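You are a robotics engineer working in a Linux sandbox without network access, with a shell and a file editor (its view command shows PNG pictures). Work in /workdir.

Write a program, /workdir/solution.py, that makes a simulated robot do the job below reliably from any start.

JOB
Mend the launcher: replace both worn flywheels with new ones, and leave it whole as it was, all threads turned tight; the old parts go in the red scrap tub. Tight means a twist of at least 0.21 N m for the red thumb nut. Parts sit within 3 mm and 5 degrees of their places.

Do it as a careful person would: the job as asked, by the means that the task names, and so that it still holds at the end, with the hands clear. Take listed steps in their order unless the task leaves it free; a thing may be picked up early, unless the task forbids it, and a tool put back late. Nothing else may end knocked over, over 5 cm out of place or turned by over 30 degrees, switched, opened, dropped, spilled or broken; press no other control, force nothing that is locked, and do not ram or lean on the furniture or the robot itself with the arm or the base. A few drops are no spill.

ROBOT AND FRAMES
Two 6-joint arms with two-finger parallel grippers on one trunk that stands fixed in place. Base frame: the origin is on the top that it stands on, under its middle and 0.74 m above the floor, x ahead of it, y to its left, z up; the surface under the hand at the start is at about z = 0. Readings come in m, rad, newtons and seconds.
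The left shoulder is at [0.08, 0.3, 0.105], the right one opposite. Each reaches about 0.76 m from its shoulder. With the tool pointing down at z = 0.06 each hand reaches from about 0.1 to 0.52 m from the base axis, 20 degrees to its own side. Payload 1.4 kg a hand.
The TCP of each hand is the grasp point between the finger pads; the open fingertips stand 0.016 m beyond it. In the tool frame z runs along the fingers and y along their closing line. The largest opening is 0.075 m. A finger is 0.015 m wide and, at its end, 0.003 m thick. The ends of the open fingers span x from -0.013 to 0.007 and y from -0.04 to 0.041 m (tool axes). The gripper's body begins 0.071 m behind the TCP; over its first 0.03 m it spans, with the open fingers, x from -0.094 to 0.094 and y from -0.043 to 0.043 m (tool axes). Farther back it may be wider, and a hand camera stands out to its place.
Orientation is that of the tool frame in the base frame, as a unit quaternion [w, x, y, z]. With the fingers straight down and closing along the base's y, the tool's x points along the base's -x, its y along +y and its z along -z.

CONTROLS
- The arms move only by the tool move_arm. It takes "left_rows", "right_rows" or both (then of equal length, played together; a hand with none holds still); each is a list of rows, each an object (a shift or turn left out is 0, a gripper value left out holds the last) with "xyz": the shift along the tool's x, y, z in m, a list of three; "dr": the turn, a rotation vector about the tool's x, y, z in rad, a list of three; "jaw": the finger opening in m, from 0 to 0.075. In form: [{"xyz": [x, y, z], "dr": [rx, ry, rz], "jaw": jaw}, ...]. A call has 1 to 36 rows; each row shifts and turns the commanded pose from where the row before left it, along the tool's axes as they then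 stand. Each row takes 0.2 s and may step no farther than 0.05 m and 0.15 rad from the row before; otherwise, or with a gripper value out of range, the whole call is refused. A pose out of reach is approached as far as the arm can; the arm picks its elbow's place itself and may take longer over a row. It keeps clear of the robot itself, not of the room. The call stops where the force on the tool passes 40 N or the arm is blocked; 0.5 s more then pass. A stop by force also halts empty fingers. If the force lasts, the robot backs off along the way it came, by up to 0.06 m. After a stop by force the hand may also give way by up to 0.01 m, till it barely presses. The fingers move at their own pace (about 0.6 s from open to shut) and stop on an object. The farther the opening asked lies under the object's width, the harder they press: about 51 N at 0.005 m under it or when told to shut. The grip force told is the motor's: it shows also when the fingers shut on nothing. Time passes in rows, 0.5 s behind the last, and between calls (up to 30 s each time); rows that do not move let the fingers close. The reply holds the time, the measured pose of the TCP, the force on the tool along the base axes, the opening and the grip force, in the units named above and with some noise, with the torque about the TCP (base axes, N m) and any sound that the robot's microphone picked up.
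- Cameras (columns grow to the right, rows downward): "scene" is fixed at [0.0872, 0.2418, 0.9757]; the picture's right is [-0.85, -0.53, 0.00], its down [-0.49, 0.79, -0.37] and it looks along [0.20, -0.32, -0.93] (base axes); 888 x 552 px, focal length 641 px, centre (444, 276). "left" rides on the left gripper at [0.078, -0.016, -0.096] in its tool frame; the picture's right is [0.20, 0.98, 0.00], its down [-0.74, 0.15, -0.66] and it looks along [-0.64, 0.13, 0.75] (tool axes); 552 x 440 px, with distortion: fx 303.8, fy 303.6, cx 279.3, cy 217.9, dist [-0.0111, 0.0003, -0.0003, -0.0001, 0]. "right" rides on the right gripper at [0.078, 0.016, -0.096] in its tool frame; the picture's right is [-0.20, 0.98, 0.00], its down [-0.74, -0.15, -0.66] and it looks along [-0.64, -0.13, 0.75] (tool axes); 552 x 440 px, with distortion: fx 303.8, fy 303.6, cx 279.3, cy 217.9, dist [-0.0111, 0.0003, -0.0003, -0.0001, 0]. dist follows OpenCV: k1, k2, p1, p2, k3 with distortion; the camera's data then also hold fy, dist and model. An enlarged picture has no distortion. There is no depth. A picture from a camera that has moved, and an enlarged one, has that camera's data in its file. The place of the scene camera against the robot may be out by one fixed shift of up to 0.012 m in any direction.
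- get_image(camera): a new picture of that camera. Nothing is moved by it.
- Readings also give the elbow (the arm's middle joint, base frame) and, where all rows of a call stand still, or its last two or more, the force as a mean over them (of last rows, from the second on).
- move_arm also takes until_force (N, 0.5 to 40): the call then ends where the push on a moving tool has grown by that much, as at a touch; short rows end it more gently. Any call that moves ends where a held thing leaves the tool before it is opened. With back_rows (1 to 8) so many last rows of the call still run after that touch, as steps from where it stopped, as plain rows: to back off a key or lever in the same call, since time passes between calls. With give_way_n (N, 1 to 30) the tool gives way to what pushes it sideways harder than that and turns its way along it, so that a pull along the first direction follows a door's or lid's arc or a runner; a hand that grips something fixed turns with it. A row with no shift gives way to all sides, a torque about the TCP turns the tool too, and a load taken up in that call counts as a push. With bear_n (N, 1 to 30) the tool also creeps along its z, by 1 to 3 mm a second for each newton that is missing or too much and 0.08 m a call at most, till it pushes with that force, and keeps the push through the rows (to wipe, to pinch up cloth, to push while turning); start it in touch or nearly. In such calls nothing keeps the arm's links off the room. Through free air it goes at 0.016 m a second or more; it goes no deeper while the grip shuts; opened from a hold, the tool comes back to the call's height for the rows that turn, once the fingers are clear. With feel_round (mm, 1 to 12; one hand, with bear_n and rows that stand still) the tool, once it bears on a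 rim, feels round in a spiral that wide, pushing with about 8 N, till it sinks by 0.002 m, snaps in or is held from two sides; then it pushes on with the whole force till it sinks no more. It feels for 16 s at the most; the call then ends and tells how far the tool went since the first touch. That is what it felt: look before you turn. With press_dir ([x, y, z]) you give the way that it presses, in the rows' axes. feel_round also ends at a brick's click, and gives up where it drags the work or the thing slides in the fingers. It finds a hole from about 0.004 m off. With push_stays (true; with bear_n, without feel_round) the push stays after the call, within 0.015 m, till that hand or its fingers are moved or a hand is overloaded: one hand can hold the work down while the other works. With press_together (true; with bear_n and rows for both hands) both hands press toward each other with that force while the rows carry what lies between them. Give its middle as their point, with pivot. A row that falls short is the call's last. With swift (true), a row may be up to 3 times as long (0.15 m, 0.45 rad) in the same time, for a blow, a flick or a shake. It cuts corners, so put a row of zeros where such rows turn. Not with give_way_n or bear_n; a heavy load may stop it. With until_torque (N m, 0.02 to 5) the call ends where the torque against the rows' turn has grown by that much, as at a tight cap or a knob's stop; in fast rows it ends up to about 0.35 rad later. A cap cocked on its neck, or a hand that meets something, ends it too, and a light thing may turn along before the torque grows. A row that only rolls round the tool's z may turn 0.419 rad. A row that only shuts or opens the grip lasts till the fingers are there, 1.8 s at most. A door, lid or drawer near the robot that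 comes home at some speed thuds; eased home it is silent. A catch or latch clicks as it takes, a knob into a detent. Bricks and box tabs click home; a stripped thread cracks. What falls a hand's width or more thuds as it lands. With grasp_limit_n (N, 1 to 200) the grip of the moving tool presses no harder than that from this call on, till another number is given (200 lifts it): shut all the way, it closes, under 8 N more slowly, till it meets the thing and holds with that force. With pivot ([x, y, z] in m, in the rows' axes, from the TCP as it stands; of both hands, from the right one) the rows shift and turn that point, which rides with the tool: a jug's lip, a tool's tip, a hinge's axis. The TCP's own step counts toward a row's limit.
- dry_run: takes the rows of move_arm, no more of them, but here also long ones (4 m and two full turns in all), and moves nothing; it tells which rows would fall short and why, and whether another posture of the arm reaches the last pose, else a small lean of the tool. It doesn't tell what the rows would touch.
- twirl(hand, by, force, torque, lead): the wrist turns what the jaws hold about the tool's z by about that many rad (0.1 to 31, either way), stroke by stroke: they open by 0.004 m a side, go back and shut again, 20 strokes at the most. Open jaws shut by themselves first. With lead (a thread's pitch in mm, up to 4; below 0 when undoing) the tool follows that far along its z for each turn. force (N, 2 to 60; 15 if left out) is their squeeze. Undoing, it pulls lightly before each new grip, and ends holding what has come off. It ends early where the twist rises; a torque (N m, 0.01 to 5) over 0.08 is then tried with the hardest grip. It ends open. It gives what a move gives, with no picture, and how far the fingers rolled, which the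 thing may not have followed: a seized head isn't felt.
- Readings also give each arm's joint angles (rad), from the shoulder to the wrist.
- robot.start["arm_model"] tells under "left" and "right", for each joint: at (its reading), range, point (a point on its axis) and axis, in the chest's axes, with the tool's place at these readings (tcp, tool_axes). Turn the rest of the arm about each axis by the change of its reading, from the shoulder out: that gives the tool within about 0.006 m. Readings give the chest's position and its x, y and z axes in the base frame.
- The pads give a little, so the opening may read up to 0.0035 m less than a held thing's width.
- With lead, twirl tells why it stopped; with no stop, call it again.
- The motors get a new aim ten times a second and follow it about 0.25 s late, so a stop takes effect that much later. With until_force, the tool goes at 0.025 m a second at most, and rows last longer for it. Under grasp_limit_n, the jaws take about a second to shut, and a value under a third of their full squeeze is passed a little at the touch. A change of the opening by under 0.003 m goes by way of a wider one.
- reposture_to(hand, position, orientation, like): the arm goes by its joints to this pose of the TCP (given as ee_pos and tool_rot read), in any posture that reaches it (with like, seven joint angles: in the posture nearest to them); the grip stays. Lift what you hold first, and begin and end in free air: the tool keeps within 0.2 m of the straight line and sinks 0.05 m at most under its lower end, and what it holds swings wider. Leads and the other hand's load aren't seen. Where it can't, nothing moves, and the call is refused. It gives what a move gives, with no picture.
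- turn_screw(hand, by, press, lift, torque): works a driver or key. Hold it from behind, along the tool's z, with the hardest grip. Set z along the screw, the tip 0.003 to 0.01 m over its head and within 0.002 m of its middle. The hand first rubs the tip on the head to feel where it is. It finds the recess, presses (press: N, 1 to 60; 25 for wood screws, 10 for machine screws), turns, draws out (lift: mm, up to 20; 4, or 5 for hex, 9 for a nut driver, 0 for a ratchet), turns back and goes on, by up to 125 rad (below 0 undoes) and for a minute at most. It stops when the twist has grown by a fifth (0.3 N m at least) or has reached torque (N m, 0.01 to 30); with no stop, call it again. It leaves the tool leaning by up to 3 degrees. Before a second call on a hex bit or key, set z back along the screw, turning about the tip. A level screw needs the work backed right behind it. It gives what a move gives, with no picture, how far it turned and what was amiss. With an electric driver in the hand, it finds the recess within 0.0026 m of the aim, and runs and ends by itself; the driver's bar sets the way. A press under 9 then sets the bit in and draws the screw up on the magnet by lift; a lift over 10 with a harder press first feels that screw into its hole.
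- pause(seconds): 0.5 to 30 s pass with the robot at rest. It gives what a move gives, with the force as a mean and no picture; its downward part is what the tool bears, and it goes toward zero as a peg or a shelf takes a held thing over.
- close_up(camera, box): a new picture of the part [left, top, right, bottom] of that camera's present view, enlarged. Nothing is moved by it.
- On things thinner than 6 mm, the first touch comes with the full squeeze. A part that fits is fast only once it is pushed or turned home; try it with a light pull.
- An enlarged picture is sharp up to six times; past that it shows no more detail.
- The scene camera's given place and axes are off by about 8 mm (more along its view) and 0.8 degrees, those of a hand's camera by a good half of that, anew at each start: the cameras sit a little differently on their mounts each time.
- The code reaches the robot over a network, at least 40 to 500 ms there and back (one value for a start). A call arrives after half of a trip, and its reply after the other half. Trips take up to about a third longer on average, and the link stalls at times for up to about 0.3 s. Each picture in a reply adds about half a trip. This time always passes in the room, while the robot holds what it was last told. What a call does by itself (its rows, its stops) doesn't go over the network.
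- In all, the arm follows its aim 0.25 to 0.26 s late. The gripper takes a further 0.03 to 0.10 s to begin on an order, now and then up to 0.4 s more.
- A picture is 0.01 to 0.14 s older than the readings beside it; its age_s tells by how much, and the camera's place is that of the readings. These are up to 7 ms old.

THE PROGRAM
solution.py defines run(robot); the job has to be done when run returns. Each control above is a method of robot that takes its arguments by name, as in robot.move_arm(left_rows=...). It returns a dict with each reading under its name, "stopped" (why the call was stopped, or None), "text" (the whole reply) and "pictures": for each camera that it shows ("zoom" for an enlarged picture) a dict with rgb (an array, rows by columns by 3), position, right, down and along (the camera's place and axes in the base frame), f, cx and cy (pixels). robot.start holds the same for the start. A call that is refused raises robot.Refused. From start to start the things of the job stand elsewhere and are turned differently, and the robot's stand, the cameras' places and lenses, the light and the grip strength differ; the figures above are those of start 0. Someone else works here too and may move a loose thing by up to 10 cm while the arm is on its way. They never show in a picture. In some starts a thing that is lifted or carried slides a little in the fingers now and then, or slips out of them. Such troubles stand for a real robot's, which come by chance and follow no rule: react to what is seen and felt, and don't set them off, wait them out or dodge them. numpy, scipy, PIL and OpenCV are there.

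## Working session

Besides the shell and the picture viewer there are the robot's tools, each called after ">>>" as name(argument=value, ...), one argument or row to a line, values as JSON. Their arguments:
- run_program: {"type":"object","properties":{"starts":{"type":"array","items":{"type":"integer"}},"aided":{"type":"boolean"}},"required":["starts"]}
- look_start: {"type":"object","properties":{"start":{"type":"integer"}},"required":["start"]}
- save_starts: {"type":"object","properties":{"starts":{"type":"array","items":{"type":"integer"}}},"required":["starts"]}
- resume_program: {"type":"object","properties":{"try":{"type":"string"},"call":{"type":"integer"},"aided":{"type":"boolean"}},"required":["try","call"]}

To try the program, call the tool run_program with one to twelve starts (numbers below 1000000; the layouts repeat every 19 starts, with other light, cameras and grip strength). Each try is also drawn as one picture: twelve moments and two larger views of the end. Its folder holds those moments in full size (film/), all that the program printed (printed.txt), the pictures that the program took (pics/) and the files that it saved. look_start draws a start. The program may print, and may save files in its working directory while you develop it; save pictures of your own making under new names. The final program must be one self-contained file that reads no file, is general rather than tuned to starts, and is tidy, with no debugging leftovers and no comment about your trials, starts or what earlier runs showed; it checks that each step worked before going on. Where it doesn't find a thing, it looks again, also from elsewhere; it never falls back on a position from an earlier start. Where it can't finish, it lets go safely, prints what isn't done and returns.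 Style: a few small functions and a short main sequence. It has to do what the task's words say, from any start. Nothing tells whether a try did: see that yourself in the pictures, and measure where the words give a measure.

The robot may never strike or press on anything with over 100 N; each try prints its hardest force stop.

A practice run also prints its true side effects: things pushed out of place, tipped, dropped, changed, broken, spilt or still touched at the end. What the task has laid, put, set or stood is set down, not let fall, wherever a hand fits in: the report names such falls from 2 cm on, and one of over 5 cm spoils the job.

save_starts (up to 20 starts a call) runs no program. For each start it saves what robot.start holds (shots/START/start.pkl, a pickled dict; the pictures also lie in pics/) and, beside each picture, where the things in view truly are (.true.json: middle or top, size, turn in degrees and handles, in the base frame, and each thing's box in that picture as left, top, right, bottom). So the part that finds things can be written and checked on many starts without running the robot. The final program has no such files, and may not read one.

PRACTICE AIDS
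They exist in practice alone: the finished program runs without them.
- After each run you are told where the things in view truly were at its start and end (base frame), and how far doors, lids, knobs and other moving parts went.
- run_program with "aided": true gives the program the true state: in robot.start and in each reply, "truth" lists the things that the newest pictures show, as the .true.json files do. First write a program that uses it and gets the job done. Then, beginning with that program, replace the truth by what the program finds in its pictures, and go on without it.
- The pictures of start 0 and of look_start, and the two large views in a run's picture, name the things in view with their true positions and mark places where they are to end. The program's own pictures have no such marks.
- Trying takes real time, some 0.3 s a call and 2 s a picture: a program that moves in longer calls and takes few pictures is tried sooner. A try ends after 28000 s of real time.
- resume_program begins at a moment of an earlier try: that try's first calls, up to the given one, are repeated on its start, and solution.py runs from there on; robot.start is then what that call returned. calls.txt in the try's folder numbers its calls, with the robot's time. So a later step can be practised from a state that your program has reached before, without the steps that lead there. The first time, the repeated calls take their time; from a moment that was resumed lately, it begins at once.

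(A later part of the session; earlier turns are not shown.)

```bash
cd /workdir; cat src/h_*.py src/i_*.py
```

```text
# ---------------------------------------------------------------- thumb nuts

TIGHT = 0.35  # N m read beyond the wrist's friction; leaves room for the reading's error
AJAR = 0.042
FULL_GRIP = 200
SLIPPING_GRIP = 30  # lets the nut slip in the fingers long before its thread could strip


class Spanner:
    """A hand at a nut on its stud. It keeps count of how many turns the nut stands off its seat."""

    def __init__(self, bench, hand, nut, hold, rise):
        self.hand, self.nut, self.hold, self.turns = hand, nut, hold, rise / PITCH
        cost = awkwardness(bench.heights(nut), hand, NUT, hold, seat_spots(bench, nut))[0]
        self.low, self.high = ROLLS[list(widest_arc(cost))]
        if self.high - self.low < 0.4:
            raise Trouble("there is no room to turn the thumb nut")

    def poses(self, rolls, turns):
        return raised(tools(self.hand, NUT, self.hold, self.nut.place, rolls), np.clip(PITCH * turns, 0, THREAD))

    @property
    def roll(self):
        return twist(self.hand.tool @ inv(self.poses([0], 0)[0]))[5]

    def stroke(self, to, squeeze=None, **options):
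        """Rolls about the stud, with the nut gripped or, given no squeeze, with the jaws ajar."""
        hand, start = self.hand, self.roll
        rolls = np.linspace(start, to, int(abs(to - start) * (1 + 4 * tilt_of(self.hold)) / 0.42) + 2)[1:]
        gain = 1 / (2 * np.pi) if squeeze else 0.0
        way = self.poses(rolls, self.turns + gain * (rolls - start))
        try:
            hand.play(0 if squeeze else AJAR, *way, swing=0.44, swift=True, grasp_limit_n=squeeze or FULL_GRIP,
                      **options)
        finally:
            self.turns += gain * (self.roll - start)
        if squeeze and not hand.holds(self.nut):
            raise Trouble("the thumb nut is not between the fingers")
        return way[-1]

    def unscrew(self):
        """Turns the nut off its thread; ends holding it, and gives the tool's pose."""
        if self.turns > 4:  # a nut that has only just caught binds unless it is first turned in a little
            self.stroke(self.high)
            self.stroke(self.low, SLIPPING_GRIP)
        while self.turns < 10:
            top = self.stroke(self.high, FULL_GRIP)
            if PITCH * self.turns > THREAD + 0.0003:
                height = self.hand.tool[2, 3]
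                self.hand.play(raised(top, 0.008), raised(top, 0.008))
                if self.hand.tool[2, 3] - height > 0.0035:
                    return top
                self.hand.play(top)
            self.stroke(self.low)
        raise Trouble("the thumb nut does not come off")

    def turn_tight(self):
        """Turns the nut on in small steps with the full grip; tells whether it came to stand up to TIGHT."""
        rolls = np.arange(min(self.high, (self.low + self.high) / 2 + 0.45), self.low, -0.06)[:13]
        self.stroke(rolls[0])
        self.hand.play(*self.poses(rolls[1:3], self.turns))
        friction = self.hand.steady_twist()
        for T in self.poses(rolls[3:], self.turns):
            self.hand.play(0, T, grasp_limit_n=FULL_GRIP)
            if self.hand.steady_twist() - friction > TIGHT and self.hand.holds(self.nut):
                return True
        return False

    def screw(self):
        """Runs the nut down its stud and turns it tight."""
        checks = 0
        while self.turns > -4 and checks < 5:
            self.stroke(self.high)
            try:
                self.stroke(self.low, SLIPPING_GRIP, until_torque=0.2)
                seated = self.turns < -2
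            except Stopped:
                seated = True
            if seated and self.turn_tight():
                return
            checks += seated
        raise Trouble("the thumb nut does not get tight")


# ---------------------------------------------------------------- taking and putting

def approach(bench, hand, thing, hold):
    """Looks at a thing and brings the fingers round it; gives the tool's pose and the thing's rise off its seat."""
    choice = costs(bench.heights(thing), hand, thing.kind, hold, thing.place[None]).argmin()
    planned = tools(hand, thing.kind, hold, thing.place)[choice]
    hand.play(OPEN)
    rise = look(bench, hand, thing, raised(planned, 0.05))
    grip, rise = tools(hand, thing.kind, hold, thing.place)[choice], rise * (rise > 0.002)
    if apart(planned, grip) > 0.012 or abs(twist(inv(planned) @ grip)[5]) > 0.1:
        raise Trouble(f"the {thing.name} has moved")
    hand.play(thing.kind.grip.width + 0.018)
    come_down(bench, hand, raised(grip, rise + 0.022), 0.003)
    seen = thing.place
    if thing.on is None and (not bench.locate(hand.view(), thing) or apart(seen, thing.place) > 0.005):
        raise Trouble(f"the {thing.name} is not where it was just seen")
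    hand.settle(raised(grip, rise), 0.001)
    if thing.on is bench.launcher:
        bench.launcher_pushed()
    return raised(grip, rise), rise


def pick(bench, hand, thing, hold):
    """Takes a thing from the table or off the launcher."""
    grip, rise = approach(bench, hand, thing, hold)
    clearance = thing.kind.grip.entry - rise if is_seat(thing.place) else 0.015
    if thing.on is bench.launcher and thing.kind is NUT:
        grip, clearance = Spanner(bench, hand, thing, hold, rise).unscrew(), NUT.grip.entry - THREAD
    else:
        hand.play(0, grasp_limit_n=FULL_GRIP)
        if not hand.holds(thing):
            raise Trouble(f"the fingers missed the {thing.name}")
    hand.play(*column(hand, grip, grip[2, 3] + clearance + 0.022)[1:])
    if hand.holds(thing) and hand.tool[2, 3] < grip[2, 3] + clearance:
        hand.play(grip)
        raise Trouble(f"the {thing.name} is caught")
    hand.load, hand.hold, thing.place, thing.on = thing, hold, None, None
    if not hand.holds(thing):
        raise Trouble(f"the {thing.name} did not come along")


def aim(bench, hand, spots, landmark, height):
    """Takes the load over the best spot and looks from there; gives the tool's final pose."""
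    thing = hand.load
    cost = costs(bench.heights(), hand, thing.kind, hand.hold, spots) + 2 * apart(spots, hand.tool)[:, None]
    if not len(spots) or cost.min() == np.inf:
        raise Trouble(f"the {thing.name} cannot be put down as it is held")
    best, choice = np.unravel_index(cost.argmin(), cost.shape)
    spot, before = spots[best], landmark and landmark.place
    planned = tools(hand, thing.kind, hand.hold, spot)[choice]
    look(bench, hand, landmark, raised(planned, height))
    if landmark:
        spot = landmark.place @ inv(before) @ spot
    elif tightness(bench.heights(), spot, underside(thing.kind)) > 0.6:
        raise Trouble(f"something lies where the {thing.name} was to go")
    goal = tools(hand, thing.kind, hand.hold, spot)[choice]
    if apart(planned, goal) > 0.02 or hand.slack(goal) < -0.04:
        raise Trouble(f"the place for the {thing.name} has shifted")
    return goal


def withdraw(hand, T, opening):
    """Eases off to T, opens the fingers and lifts them clear."""
    hand.play(T, opening)
    hand.play(*column(hand, T, T[2, 3] + 0.04)[1:], OPEN)


def let_go(bench, hand, goal, on=None):
    """Leaves the load where it has come to rest over the goal, and looks at it; gives its rise off its seat."""
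    thing, hand.load, rest = hand.load, None, raised(goal, -hand.miss(goal)[2])
    thing.on = on
    bench.set_place(thing, on.place @ thing.seat if on else upright(rest @ inv(hand.hold)))
    withdraw(hand, rest, thing.kind.grip.width + 0.009)
    return look(bench, hand, thing, raised(goal, 0.055))


def set_down(bench, hand, spots, landmark=None):
    """Sets the load down on the table or in the tub."""
    goal = aim(bench, hand, spots, landmark, 0.06)
    come_down(bench, hand, raised(goal, 0.04 if landmark else 0.02), 0.002)
    hand.play(*raised(goal, np.array([0.012, 0.006, 0.002, -0.002, -0.006, -0.006])))
    if hand.miss(goal)[2] < -0.012:
        raise Trouble(f"something is under the {hand.load.name}")
    let_go(bench, hand, goal)


def started(bench, hand):
    """Whether all of the load has sunk below the top of its shaft or studs."""
    thing = hand.load
    if thing.kind is GUARD:
        hand.check_load(hand.view())
    highest = apply(inv(bench.seat(thing)) @ hand.tool @ inv(hand.hold), underside(thing.kind))[:, 2].max()
    return thing.kind.grip.entry - highest > (0.005 if thing.kind is NUT else 0.007)


def slide_on(bench, hand):
    """Gets the load started on its shaft or studs, aiming ever farther round; gives the tool's pose at the seat."""
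    thing, entry = hand.load, hand.load.kind.grip.entry
    pace = np.array([0.0018, 0.0007, 0] if thing.kind is GUARD else [0.0011, 0.0011, 0])
    for k in range(12):
        goal = aim(bench, hand, seat_spots(bench, thing), bench.launcher, entry + 0.02)
        goal = pose(rotate(bench.launcher.place, pace * np.sqrt(k) * turned(2.4 * k)[:3, 0])) @ goal
        come_down(bench, hand, raised(goal, entry + 0.004), 0.0006)
        bench.launcher_pushed()
        for depths in ((0.0, 0.004, 0.008, 0.012, 0.012), (0.016, 0.02, 0.02)):
            hand.play(*raised(goal, entry - np.array(depths)))
            if started(bench, hand):
                return goal
        hand.play(raised(goal, entry + 0.02))
    raise Trouble(f"the {thing.name} does not go on")


def mount(bench, hand):
    """Puts a flywheel or the guard home on the launcher, or a nut on the start of its thread."""
    thing, goal = hand.load, slide_on(bench, hand)
    if thing.kind is GUARD:
        hand.play(*raised(goal, np.array([0.006, 0.001, -0.004, -0.004])))
    if thing.kind is NEW:
        for push in (-0.012, -0.002, 0.007, 0.014, 0.021):
            hand.play(raised(goal, -push))
            if "snap" in hand.text:
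                break
    if let_go(bench, hand, goal, bench.launcher) > 0.0025 + THREAD * (thing.kind is NUT):
        raise Trouble(f"the {thing.name} does not sit right")


# ---------------------------------------------------------------- the job

def make_safe(bench, hand):
    """After a trouble: sets down what the hand still holds, and gets the fingers clear."""
    thing = hand.load
    for _ in range(3):
        if hand.load and hand.holds(thing):
            with suppress(Trouble):
                spots = table_spots(bench, thing)
                set_down(bench, hand, spots[apart(spots, hand.tool) > 0.1])
    if hand.load and hand.holds(thing):
        with suppress(Trouble):
            hand.play(*column(hand, hand.tool, 0.012), until_force=15)
    if hand.load:
        below = upright(hand.tool @ inv(hand.hold))
        hand.load, thing.place, thing.lost = None, raised(below, -below[2, 3]), True
    hand.sent = None
    withdraw(hand, hand.tool, min(OPEN, hand.opening + 0.012))


def give_way_to(bench, hand):
    park(bench, bench.hands[hand is bench.hands[0]])
    bench.busy = hand


def get_ready(bench, thing, spots=None, needed=None):
    """Plans a step, and takes the other hand out of the way."""
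    hand, hold, stops = plan(bench, thing, spots, needed)
    give_way_to(bench, hand)
    return hand, hold, stops


def is_hemmed_in(bench, thing, limit):
    loose = thing.kind.grip is not None and thing.on is None
    return loose and least_costs(bench, thing, thing.place[None])[0] >= limit


def draw_out(bench, thing):
    """Draws a thing that the fingers cannot get round into the open, with their tips pressed on its top."""
    hand, touch, shift = plan_drag(bench, thing)
    give_way_to(bench, hand)
    hand.play(OPEN)
    before = thing.place
    look(bench, hand, thing, raised(touch, 0.05))
    if apart(before, thing.place) > 0.02:
        raise Trouble(f"the {thing.name} has moved")
    touch = pose(thing.place[:3, 3] - before[:3, 3]) @ touch
    hand.play(0)
    come_down(bench, hand, raised(touch, 0.012), 0.002)
    thing.lost = True
    down = raised(touch, np.arange(0.008, -0.014, -0.003))
    along = pose(np.outer([*np.arange(0, 1.3, 0.1), 1.3, 1.3], shift)) @ down[-1]
    hand.play(*down, *along)
    hand.play(*column(hand, hand.tool, touch[2, 3] + 0.04))


def turn_up(bench, thing):
    """Gives a thing that lies over a quarter turn toward upright: taken tilted back, set down tilted forward."""
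    hand, hold, stops = get_ready(bench, thing, needed=hold_on(thing.kind, STEEPEST - np.pi / 2))
    pick(bench, hand, thing, hold)
    if stops is None:
        postures = POSTURES[thing.name]
        kind = postures[[kind is thing.kind for kind in postures].index(True) - 1]
        hand.hold = (np.eye(4) if kind.lying is None else kind.lying) @ inv(thing.kind.lying) @ hold
        thing.kind = kind
    set_down(bench, hand, table_spots(bench, thing) if stops is None else stops)
    thing.lost = True


def set_aside(bench, thing):
    hand, hold, _ = get_ready(bench, thing, table_spots(bench, thing))
    pick(bench, hand, thing, hold)
    set_down(bench, hand, table_spots(bench, thing))
    return True


def scrap(bench, wheel):
    spots = tub_spots(bench, wheel)
    hand, hold, stops = get_ready(bench, wheel, spots)
    pick(bench, hand, wheel, hold)
    set_down(bench, hand, *((spots, bench.tub) if stops is None else (stops,)))
    inside = inv(bench.tub.place) @ wheel.place
    if (abs(inside[:2, 3]) < (0.06, 0.03)).all():
        wheel.on, wheel.seat = bench.tub, inside
    return wheel.on is bench.tub


def fit_on(bench, thing):
    hand, hold, stops = get_ready(bench, thing, seat_spots(bench, thing))
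    pick(bench, hand, thing, hold)
    if stops is None:
        mount(bench, hand)
    else:
        set_down(bench, hand, stops)
    return thing.on is bench.launcher


def tighten(bench, nut):
    if nut.on is not bench.launcher and not fit_on(bench, nut):
        return False
    hand, hold, _ = get_ready(bench, nut)
    grip, rise = approach(bench, hand, nut, hold)
    Spanner(bench, hand, nut, hold, rise).screw()
    withdraw(hand, hand.tool, AJAR)
    if look(bench, hand, nut, raised(grip, 0.05 - rise)) > 0.002:
        raise Trouble("the thumb nut is not down on the guard")
    return True


def persist(bench, step, thing):
    """Does a step until it has worked, starting over after each trouble."""
    for attempt in range(12):
        bench.busy = None
        try:
            for wanted in (bench.launcher, bench.tub, thing):
                if wanted.lost:
                    search(bench, wanted)
            if is_hemmed_in(bench, thing, np.inf if attempt < 4 else 2):
                draw_out(bench, thing)
            elif thing.kind.lying is not None:
                turn_up(bench, thing)
            elif step(bench, thing):
                return
        except Trouble as trouble:
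            print(f"Trying again: {trouble}.")
            if bench.busy:
                with suppress(Trouble):
                    make_safe(bench, bench.busy)
            else:
                thing.lost = thing.on is None
    raise GiveUp(f"every attempt with the {thing.name} failed")


def get_bearings(bench, launcher):
    """Finds the launcher, calibrates both hands on it, then finds the rest and the free table."""
    views = search(bench, launcher)
    for view in views:
        bench.locate(view, launcher)
        bench.note_table(view)
    for hand in bench.hands:
        calibrate(bench, hand)
    for thing in (bench.tub, *bench.new):
        search(bench, thing, views)
    bench.bare[:] = False
    for view in views:
        bench.note_table(view)
    for new, worn in zip(*(sorted(wheels, key=lambda wheel: wheel.place[1, 3]) for wheels in (bench.new, bench.worn))):
        new.seat = worn.seat
    return True


def run(robot):
    bench = Bench(robot)
    to_do = [(get_bearings, bench.launcher)]
    to_do += [(set_aside, thing) for thing in (*bench.nuts, bench.guard)]
    to_do += [(scrap, wheel) for wheel in bench.worn]
    to_do += [(fit_on, thing) for thing in (*bench.new, bench.guard)]
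    to_do += [(tighten, nut) for nut in bench.nuts]
    try:
        while to_do:
            persist(bench, *to_do[0])
            del to_do[0]
        print("The launcher is mended.")
    except (GiveUp, robot.Refused) as reason:
        print(f"Stopping: {reason}. Not done:",
              ", ".join(f"{step.__name__.replace('_', ' ')} ({thing.name})" for step, thing in to_do))
    for hand in bench.hands:
        with suppress(Trouble, robot.Refused):
            if hand.load:
                make_safe(bench, hand)
            park(bench, hand)
```

```bash
cd /workdir; cat src/e_*.py src/f_*.py
```

```text
# ---------------------------------------------------------------- what is known of the bench

CELL = 0.002
CELLS = np.stack(np.broadcast_arrays(*np.mgrid[-0.12:0.68:CELL, -0.8:0.8:CELL], 0.0), -1)
GAPS = np.arange(0, 0.0241, 0.004)


def cell_of(points):
    index = np.rint((points[..., :2] - CELLS[0, 0, :2]) / CELL).astype(np.int32)
    return np.clip(index, 0, np.int32(CELLS.shape[:2]) - 1)


def footprint(points):
    mask = np.zeros(CELLS.shape[:2], np.uint8)
    return cv2.fillConvexPoly(mask, cv2.convexHull(cell_of(points)[:, ::-1].copy()), 1)


def grown(image, by):
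    size = 2 * round(by / CELL) + 1
    return cv2.dilate(image, cv2.getStructuringElement(cv2.MORPH_ELLIPSE, (size, size)))


class Thing:
    """Its place is where it was last known, None while it is held. Its seat is its pose on the launcher or tub."""

    def __init__(self, kind, seat=None, on=None):
        self.kind, self.name, self.seat, self.on = kind, kind.name, seat, on
        self.place, self.lost = None, False


class Bench:
    """The things, the free table, and a Kalman filter of both hands' errors and the launcher's x, y and yaw."""
    HAND_DOUBT = [0.02, 0.015, 0.015, 0.05, 0.05, 0.05, 0.012, 0.012, 0.008]
    LOOK_NOISE = spread(0.001, 0.001, 0.001, 0.005, 0.005, 0.005)
    LOOSE = spread(0.02, 0.02, 0.004, 0.012, 0.012, 0.15)
    ASKEW = spread(0.02, 0.02, 0.02, 0.4, 0.3, 0.15)
    ON_RIM = spread(0.02, 0.02, 0.02, 0.005, 0.2, 0.4)
    LEVELS = (0.0, 0.02, 0.04, 0.06, 0.08, 0.1, 0.12)  # where a dropped thing is looked for

    def __init__(self, robot):
        self.hands = [Hand(robot, "left"), Hand(robot, "right")]
        self.state, self.doubt = np.zeros(21), spread(*self.HAND_DOUBT, *self.HAND_DOUBT, 0.05, 0.05, 0.2)
        self.hands[0].errors, self.hands[1].errors = self.state[:9], self.state[9:18]
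        self.launcher, self.tub = Thing(LAUNCHER), Thing(TUB)
        self.guard = Thing(GUARD, pose([0, 0, 0.1]), self.launcher)
        self.nuts = [Thing(NUT, pose([x, 0, 0.108]), self.launcher) for x in (-STUD, STUD)]
        self.worn = [Thing(WORN, pose([x, 0, 0.059]), self.launcher) for x in (-SHAFT, SHAFT)]
        self.new = [Thing(NEW, wheel.seat) for wheel in self.worn]
        self.things = [*self.nuts, self.guard, *self.worn, *self.new, self.tub, self.launcher]
        self.bare, self.busy = np.zeros(CELLS.shape[:2], bool), None

    def set_place(self, thing, place):
        thing.place, thing.lost = place, False
        for rider in self.things:
            if rider.on is thing:
                self.set_place(rider, place @ rider.seat)

    def seat(self, thing):
        return self.launcher.place @ thing.seat

    def launcher_pushed(self, by=0.002):
        self.doubt[18:, 18:] += spread(by, by, 5 * by)

    def parts(self, thing):
        """The parts of a thing; the launcher's include whatever sits on it."""
        if thing is not self.launcher:
            return thing.kind.parts
        riders = [part._replace(points=apply(rider.seat, part.points))
                  for rider in self.things if rider.on is thing for part in rider.kind.parts]
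        return sorted(riders + LAUNCHER.parts, key=lambda part: -part.points[:, 2].mean())

    def expected(self, view, thing):
        """The thing's pose in the camera's frame, its slopes to the filter's state, and its covariance."""
        hand = view.hand

        def relative(state):
            place = pose([*state[18:20], 0], state[20] * UP) if thing is self.launcher else thing.place
            return inv(hand.camera(view, state[:9] if hand is self.hands[0] else state[9:18])) @ place

        T = relative(self.state)
        J = np.transpose([twist(inv(T) @ relative(self.state + step)) for step in 1e-5 * np.eye(21)]) / 1e-5
        A = adjoint(inv(hand.mount @ T))
        return T, J, J @ self.doubt @ J.T + A @ self.LOOK_NOISE @ A.T

    def spot(self, view, thing, near=None, level=0.0):
        """Score and place of the best match for a thing; a match close to the place near counts for more."""
        covered = self.guard.on is thing
        pattern, base = (GUARD.pattern, self.guard.seat[2, 3]) if covered else (thing.kind.pattern, 0.0)
        camera, cells = view.hand.camera(view), CELLS[::2, ::2]
        wanted = np.ones(cells.shape[:2])
        if near is not None:
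            wanted -= np.minimum(np.linalg.norm(cells - near[:3, 3] * [1, 1, 0], axis=-1), 0.3)
        for twin in self.things:
            if twin is not thing and twin.name == thing.name and twin.place is not None and not twin.lost:
                ray = apply(twin.place, twin.kind.pattern.height * UP) - camera[:3, 3]
                behind = camera[:2, 3] + ray[:2] * (base + level + pattern.height - camera[2, 3]) / ray[2]
                wanted *= np.linalg.norm(cells[..., :2] - behind, axis=-1) > 1.5 * pattern.width
        score, place = view.spot(camera, pattern, base + level, cells, wanted)
        if place is None:
            return 0.0, None
        flipped = near is not None and np.cos(heading(place) - heading(near)) < 0
        return score, raised(place, -base) @ turned(np.pi * flipped)

    def locate(self, view, thing, close=False):
        """Sets the thing's place from a picture, and tells how sure that is (m); None if it isn't seen.

        From close by, a little of the launcher's outline will do if it is where it was expected.
        """
        camera, parts = view.hand.camera(view), self.parts(thing)
        T, _, doubt = self.expected(view, thing)
        score, spotted = self.spot(view, thing, camera @ T)
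        starts = [T] + ([inv(camera) @ spotted] if score > 0.3 else [])
        fit, *others = (view.fit(parts, start, doubt + self.LOOSE) for start in starts)
        if others and others[0].good > 1.1 * fit.good:
            fit = others[0]
        as_expected = close and np.linalg.norm(twist(inv(T) @ fit.pose)[:3]) < 0.015
        if fit.good < max(0.5 * fit.shown, 60 if thing is self.launcher and not as_expected else 14):
            return None
        if thing is self.launcher:
            after = self.learn(view, fit)
        else:
            self.set_place(thing, levelled(camera @ fit.pose))
            after = inv(inv(doubt + self.LOOSE) + 0.3 * fit.weight)
        arm = thing.kind.pattern.length - thing.kind.pattern.width
        return np.sqrt(after[0, 0] + after[1, 1] + after[5, 5] * arm ** 2)

    def learn(self, view, fit):
        """Updates the filter from a fit of the launcher; returns the covariance of where it was seen."""
        T, J, doubt = self.expected(view, self.launcher)
        miss, weight = twist(inv(T) @ fit.pose), 0.3 * fit.weight
        if miss @ weight @ np.linalg.solve(np.eye(6) + doubt @ weight, miss) > 40:
            self.launcher_pushed(max(0.003, np.linalg.norm(miss[:2]), abs(miss[5]) / 5))
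            T, J, doubt = self.expected(view, self.launcher)
        fit, before = view.fit(self.parts(self.launcher), T, doubt, fit.pose, (4, 3)), self.state.copy()
        for _ in range(3):
            gain = self.doubt @ J.T @ inv(doubt)
            self.state[:] = before + gain @ (twist(inv(T) @ fit.pose) + J @ (self.state - before))
            T, J, doubt = self.expected(view, self.launcher)
        gain, after = self.doubt @ J.T @ inv(doubt), inv(inv(doubt) + 0.3 * fit.weight)
        self.doubt -= gain @ (doubt - after) @ gain.T
        self.set_place(self.launcher, view.hand.camera(view) @ fit.pose)
        return after

    def sightings(self, views, thing, levels=(0.0,)):
        """The places where pictures show a thing's pattern, with those pictures; the best come first."""
        matches = [(*self.spot(view, thing, thing.place, level), view) for view in views for level in levels]
        return [(place, view) for score, place, view in sorted(matches, key=lambda match: -match[0]) if score > 0.35]

    def lie(self, views, kind, place):
        """How a thing lies near a place, maybe askew, and how well the pictures bear that out."""
        cameras, changes = [view.hand.camera(view) for view in views], []
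        doubt = self.ON_RIM if is_on_rim(kind) else self.ASKEW
        for view, T in zip(views, inv(cameras) @ place):
            fit = view.fit(kind.parts, T, doubt, reaches=(30, 30, 20, 20, 10, 5, 3))
            if fit.good > max(14, 0.6 * fit.shown):
                changes.append(twist(inv(T) @ fit.pose))
        if changes:
            place = levelled(place @ pose(*np.split(np.median(changes, 0), 2)))
        return place, place[2, 2] * sum(view.support(kind.parts, view.fit(kind.parts, T, self.LOOSE))
                                        for view, T in zip(views, inv(cameras) @ place))

    def find_loose(self, views, thing):
        """Looks through pictures for a part that was moved or has fallen, at any height and in any posture."""
        before, postures, guesses = thing.kind, POSTURES[thing.name], []
        for thing.kind in postures:
            for place, _ in self.sightings(views, thing, self.LEVELS)[:12 // len(postures)]:
                if all(np.linalg.norm(place[:3, 3] - guess[:3, 3]) > 0.012 for guess in guesses):
                    guesses.append(place)
        found = [(*self.lie(views, kind, guess @ turned(yaw)), kind) for guess in guesses for kind in postures
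                 for yaw in np.radians(range(0, 360, 45) if is_on_rim(kind) else [0])]
        place, support, thing.kind = max([(None, 5, before), *found], key=lambda guess: guess[1])
        if place is None:
            return False
        if thing.kind is NUT and np.linalg.norm(twist(inv(self.seat(thing)) @ place)[:3] * [2, 2, 1]) < 0.022:
            thing.on, place = self.launcher, self.seat(thing)
        self.set_place(thing, place)
        return True

    def find(self, views, thing):
        """Looks through pictures for a thing; tells whether it was found."""
        before = thing.place
        if before is not None and thing.kind.grip:
            return self.find_loose(views, thing)
        for thing.place, view in self.sightings(views, thing):
            if thing is self.launcher:
                self.state[18:] = *thing.place[:2, 3], heading(thing.place)
                self.launcher_pushed(0.01)
            if self.locate(view, thing):
                return True
        thing.place = before
        return False

    def off_seat(self, view, thing):
        """How far a thing stands off its seat on the launcher, just located in this picture; None if not seen."""
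        above = [part._replace(points=apply(inv(thing.seat), part.points), inside="")
                 for part in self.parts(self.launcher) if part.points[:, 2].min() > thing.seat[2, 3] + 0.003
                 and abs(part.points[:, 0].mean() - thing.seat[0, 3]) > 0.01]
        T, sway = inv(view.hand.camera(view)) @ thing.place, 0.05 if thing.kind is GUARD else 0.003
        doubt = spread(0.0005, 0.0005, 0.01, sway, sway, 0.003)
        fit = max((view.fit(above + thing.kind.parts, T, doubt, T @ pose(rise * UP)) for rise in (0, 0.012, 0.03)),
                  key=lambda fit: fit.good)
        if fit.good < 14 or fit.good < 0.5 * fit.shown:
            return None
        return apply(inv(T) @ fit.pose, underside(thing.kind))[:, 2].max()

    def note_table(self, view):
        """Marks where the picture shows bare table, and where something coloured that isn't known."""
        camera, hidden = view.hand.camera(view), view.hidden.copy()
        for thing in self.things:
            if thing.place is not None:
                view.cover(hidden, apply(inv(camera) @ thing.place, np.vstack([p.points for p in thing.kind.parts])), 8)
        self.bare |= view.from_above(camera, CELLS, "wood", hidden) > 0.9
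        self.bare &= view.from_above(camera, CELLS, "green red orange", hidden) < 0.9

    def heights(self, without=None):
        """Maps of how high things stand within each of GAPS of a cell; the unknown counts as standing."""
        known, owned = np.full(CELLS.shape[:2], -1, np.float32), np.zeros(CELLS.shape[:2], np.uint8)
        for thing in self.things:
            if thing.place is not None:
                for points in TUB_WALLS if thing is self.tub else [part.points for part in thing.kind.parts]:
                    points = apply(thing.place, points)
                    mask = footprint(points)
                    owned |= mask
                    if thing is not without:
                        known[mask > 0] = np.maximum(known[mask > 0], points[:, 2].max())
        free = cv2.morphologyEx(self.bare | grown(owned, 0.046), cv2.MORPH_CLOSE, np.ones((7, 7)))
        depth = CELL * cv2.distanceTransform(1 - free, cv2.DIST_L2, 5)
        known = np.where(free, known, np.minimum(0.03 + 2 * depth, 0.07))
        leaflets = cv2.morphologyEx(1 - free, cv2.MORPH_OPEN, np.ones((21, 61))) & (CELLS[..., 0] > 0.35)
        behind = CELL * np.cumsum(np.maximum.accumulate(leaflets), 0)
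        known = np.maximum(known, np.where(behind > 0, np.minimum(0.02 + 2.3 * behind, 0.28), -1))
        if self.tub.place is not None:  # other work lies beyond the tub
            y = self.tub.place[1, 3]
            beyond = (CELLS[..., 1] - y) * np.sign(y - self.launcher.place[1, 3]) > 0.1
            known = np.maximum(known, np.where(beyond & ~grown(owned, 0.046).astype(bool), 0.07, -1))
        robot = [drum(0.055, 0, 0.5)]
        for hand in self.hands:
            base = hand.arm.points[0] * [1, 1, 0]
            robot += [drum(0.04, 0, 0.16) + base, block(0.05, 0.112, 0, 0.04) + base]
        for points in robot:
            known = np.maximum(known, np.where(footprint(points), points[:, 2].max(), -1))
        return np.array([grown(np.float32(known), gap) for gap in GAPS])


def tightness(heights, poses, points):
    """0 where points riding on each pose have ample room to their sides, up to 1 where they touch something."""
    points = points @ np.swapaxes(poses[..., :3, :3], -1, -2) + poses[..., None, :3, 3]
    i, j = np.moveaxis(cell_of(points), -1, 0)
    return np.mean([(points[..., 2] < height[i, j]).any(-1) for height in heights], 0)


# ---------------------------------------------------------------- choosing hands, holds and places

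ROLLS = np.arange(-2.2, 2.21, 0.1)
TILTS = np.arange(-0.3, 0.71, 0.1)
DRAGS = np.concatenate([length * turned(np.radians(range(0, 360, 20)))[:, :3, 0] for length in (0.02, 0.035, 0.05)])


def hold_on(kind, tilt, yaw=0.0):
    """A tool pose, in a thing's frame, in which it may be gripped."""
    return pointing_down(kind.grip.height * UP, yaw, tilt) @ pose(-kind.grip.depth * UP)


def grips_on(bench, kind, needed=None):
    """The hands and holds to choose from."""
    holds = [hold_on(kind, tilt, yaw) for tilt in TILTS for yaw in ([0] if is_round(kind) else [0, np.pi])]
    return [(hand, hold) for hand in bench.hands for hold in (*holds, needed) if hold is not None]


def tools(hand, kind, hold, places, rolls=ROLLS):
    """For each place the tool poses that hold a thing there; a round one may be held from any side."""
    if not is_round(kind):
        return (levelled if kind is GUARD else upright)(places)[..., None, :, :] @ hold
    return pose(places[..., None, :3, 3]) @ turned(np.add.outer(hand.polar(places)[1], rolls)) @ hold


def is_seat(place):
    return place[2, 3] > 0.05


def awkwardness(heights, hand, kind, hold, places):
    """The cost of each of those tool poses; infinite if out of reach or in the way of something."""
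    poses = tools(hand, kind, hold, places)
    lift = kind.grip.entry + 0.01 if is_seat(places[0]) else 0.03
    slack = np.minimum(hand.slack(poses), hand.slack(raised(poses, lift)))
    cost, reached = np.full(slack.shape, np.inf), (slack > 0) & hand.clear_of_base(poses)
    tight = tightness(heights, poses[reached], hand_points(kind.grip.width + 0.012))
    cost[reached] = np.where(tight < 1, 3 * tight ** 2, np.inf) + np.maximum(0, 1 - slack[reached] / 0.2) ** 2
    for T in hand.missed:
        cost += 0.6 * np.maximum(0, 1 - np.linalg.norm((poses - T) * [1, 1, 1, 10], axis=(-1, -2)) ** 2)
    return cost


def widest_arc(cost):
    """The first and last index of the longest run of rolls that are easy enough to turn a nut through."""
    edges = np.flatnonzero(np.diff(np.r_[0, cost < 1, 0])).reshape(-1, 2)
    return max(edges - [0, 1], key=np.ptp, default=(0, 0))


def costs(heights, hand, kind, hold, places):
    """As awkwardness, but a nut on its stud is met in the middle of the arc that the hand can turn through."""
    cost = awkwardness(heights, hand, kind, hold, places)
    if kind is NUT and is_seat(places[0]):
        first, last = widest_arc(cost[0])
        cost[:] = np.inf
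        if last - first >= 6:
            cost[0, (first + last) // 2] = 30 / (last - first)
    return cost + 2 * tilt_of(hold)


def least_costs(bench, thing, places):
    """The cost of the easiest way to take a thing from each of the places."""
    heights, kind = bench.heights(thing), thing.kind
    return np.min([costs(heights, hand, kind, hold, places).min(1) for hand, hold in grips_on(bench, kind)], 0)


def table_spots(bench, thing):
    x, y = np.mgrid[0.12:0.43:0.025, -0.55:0.56:0.025].reshape(2, -1)
    yaws = np.radians([0] if is_round(thing.kind) else range(0, 360, 15))
    spots = (pose(np.c_[x, y, 0 * x])[:, None] @ turned(yaws)).reshape(-1, 4, 4)
    free = tightness(bench.heights(thing), spots, underside(thing.kind)) == 0
    free &= np.min([hand.polar(spots)[0] for hand in bench.hands], 0) > 0.17
    return spots[free & (apart(spots, bench.tub.place) > TUB.pattern.width + 0.02)]


def tub_spots(bench, thing):
    spots = bench.tub.place @ pose(np.array([[x, 0, 0.004] for x in (-0.04, -0.033, 0.033, 0.04)]))
    return spots[tightness(bench.heights(thing), spots, underside(thing.kind)) < 0.9]


def seat_spots(bench, thing):
    return bench.seat(thing)[None]


def plan(bench, thing, spots=None, needed=None):
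    """The hand and hold that take a thing to one of the spots; given none, just take it, in the hold needed if any.

    If there is no way, it gives the hand and hold for a first leg, and the spots from which the rest can be done.
    """
    grips, heights = grips_on(bench, thing.kind, needed), bench.heights(thing)

    def rate(places, wanted=np.zeros(len(grips))):
        return np.array([costs(heights, hand, thing.kind, hold, places).min(1) + extra if extra < np.inf
                         else np.full(len(places), np.inf) for (hand, hold), extra in zip(grips, wanted)])

    take = rate(thing.place[None])[:, 0]
    if spots is None:
        give = np.array([0 if needed is None or hold is needed else np.inf for _, hold in grips])
    elif len(spots):
        give = rate(spots).min(1)
    else:
        raise Trouble(f"there is no room for the {thing.name}")
    if min(take + give) < np.inf:
        return *grips[np.argmin(take + give)], None
    stops = table_spots(bench, thing)
    onward = rate(stops, give).min(0)
    both = rate(stops, take) + onward
    if both.min() == np.inf:
        raise Trouble(f"no hand can take the {thing.name} there")
    best = both.min(1).argmin()
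    return *grips[best], stops[both[best] < both.min() + 0.3]


def plan_drag(bench, thing):
    """The hand, its pose with the shut fingertips on a thing's top, and the shift that gives the thing most room."""
    heights, ends = bench.heights(thing), pose(DRAGS) @ thing.place
    flat = raised(upright(ends), -thing.place[2, 3])
    crowding = tightness(heights, flat[:, None] @ pose(underside(thing.kind)), np.zeros((1, 3))).mean(1)
    after = np.minimum(least_costs(bench, thing, flat), 5) + 20 * crowding + 20 * apart(ends, thing.place)
    pressed = thing.kind._replace(grip=Grip(0, thing.kind.parts[-1].points[:, 2].max(), 0.016, 0))
    grips = grips_on(bench, pressed)
    cost = np.array([costs(heights, hand, pressed, hold, np.array([thing.place, *ends])) for hand, hold in grips])
    cost = cost[:, :1] + cost[:, 1:] + after[:, None]
    if cost.min() == np.inf:
        raise Trouble(f"no finger can get at the {thing.name}")
    grip, drag, roll = np.unravel_index(cost.argmin(), cost.shape)
    hand, hold = grips[grip]
    return hand, tools(hand, pressed, hold, thing.place)[roll], DRAGS[drag]
```

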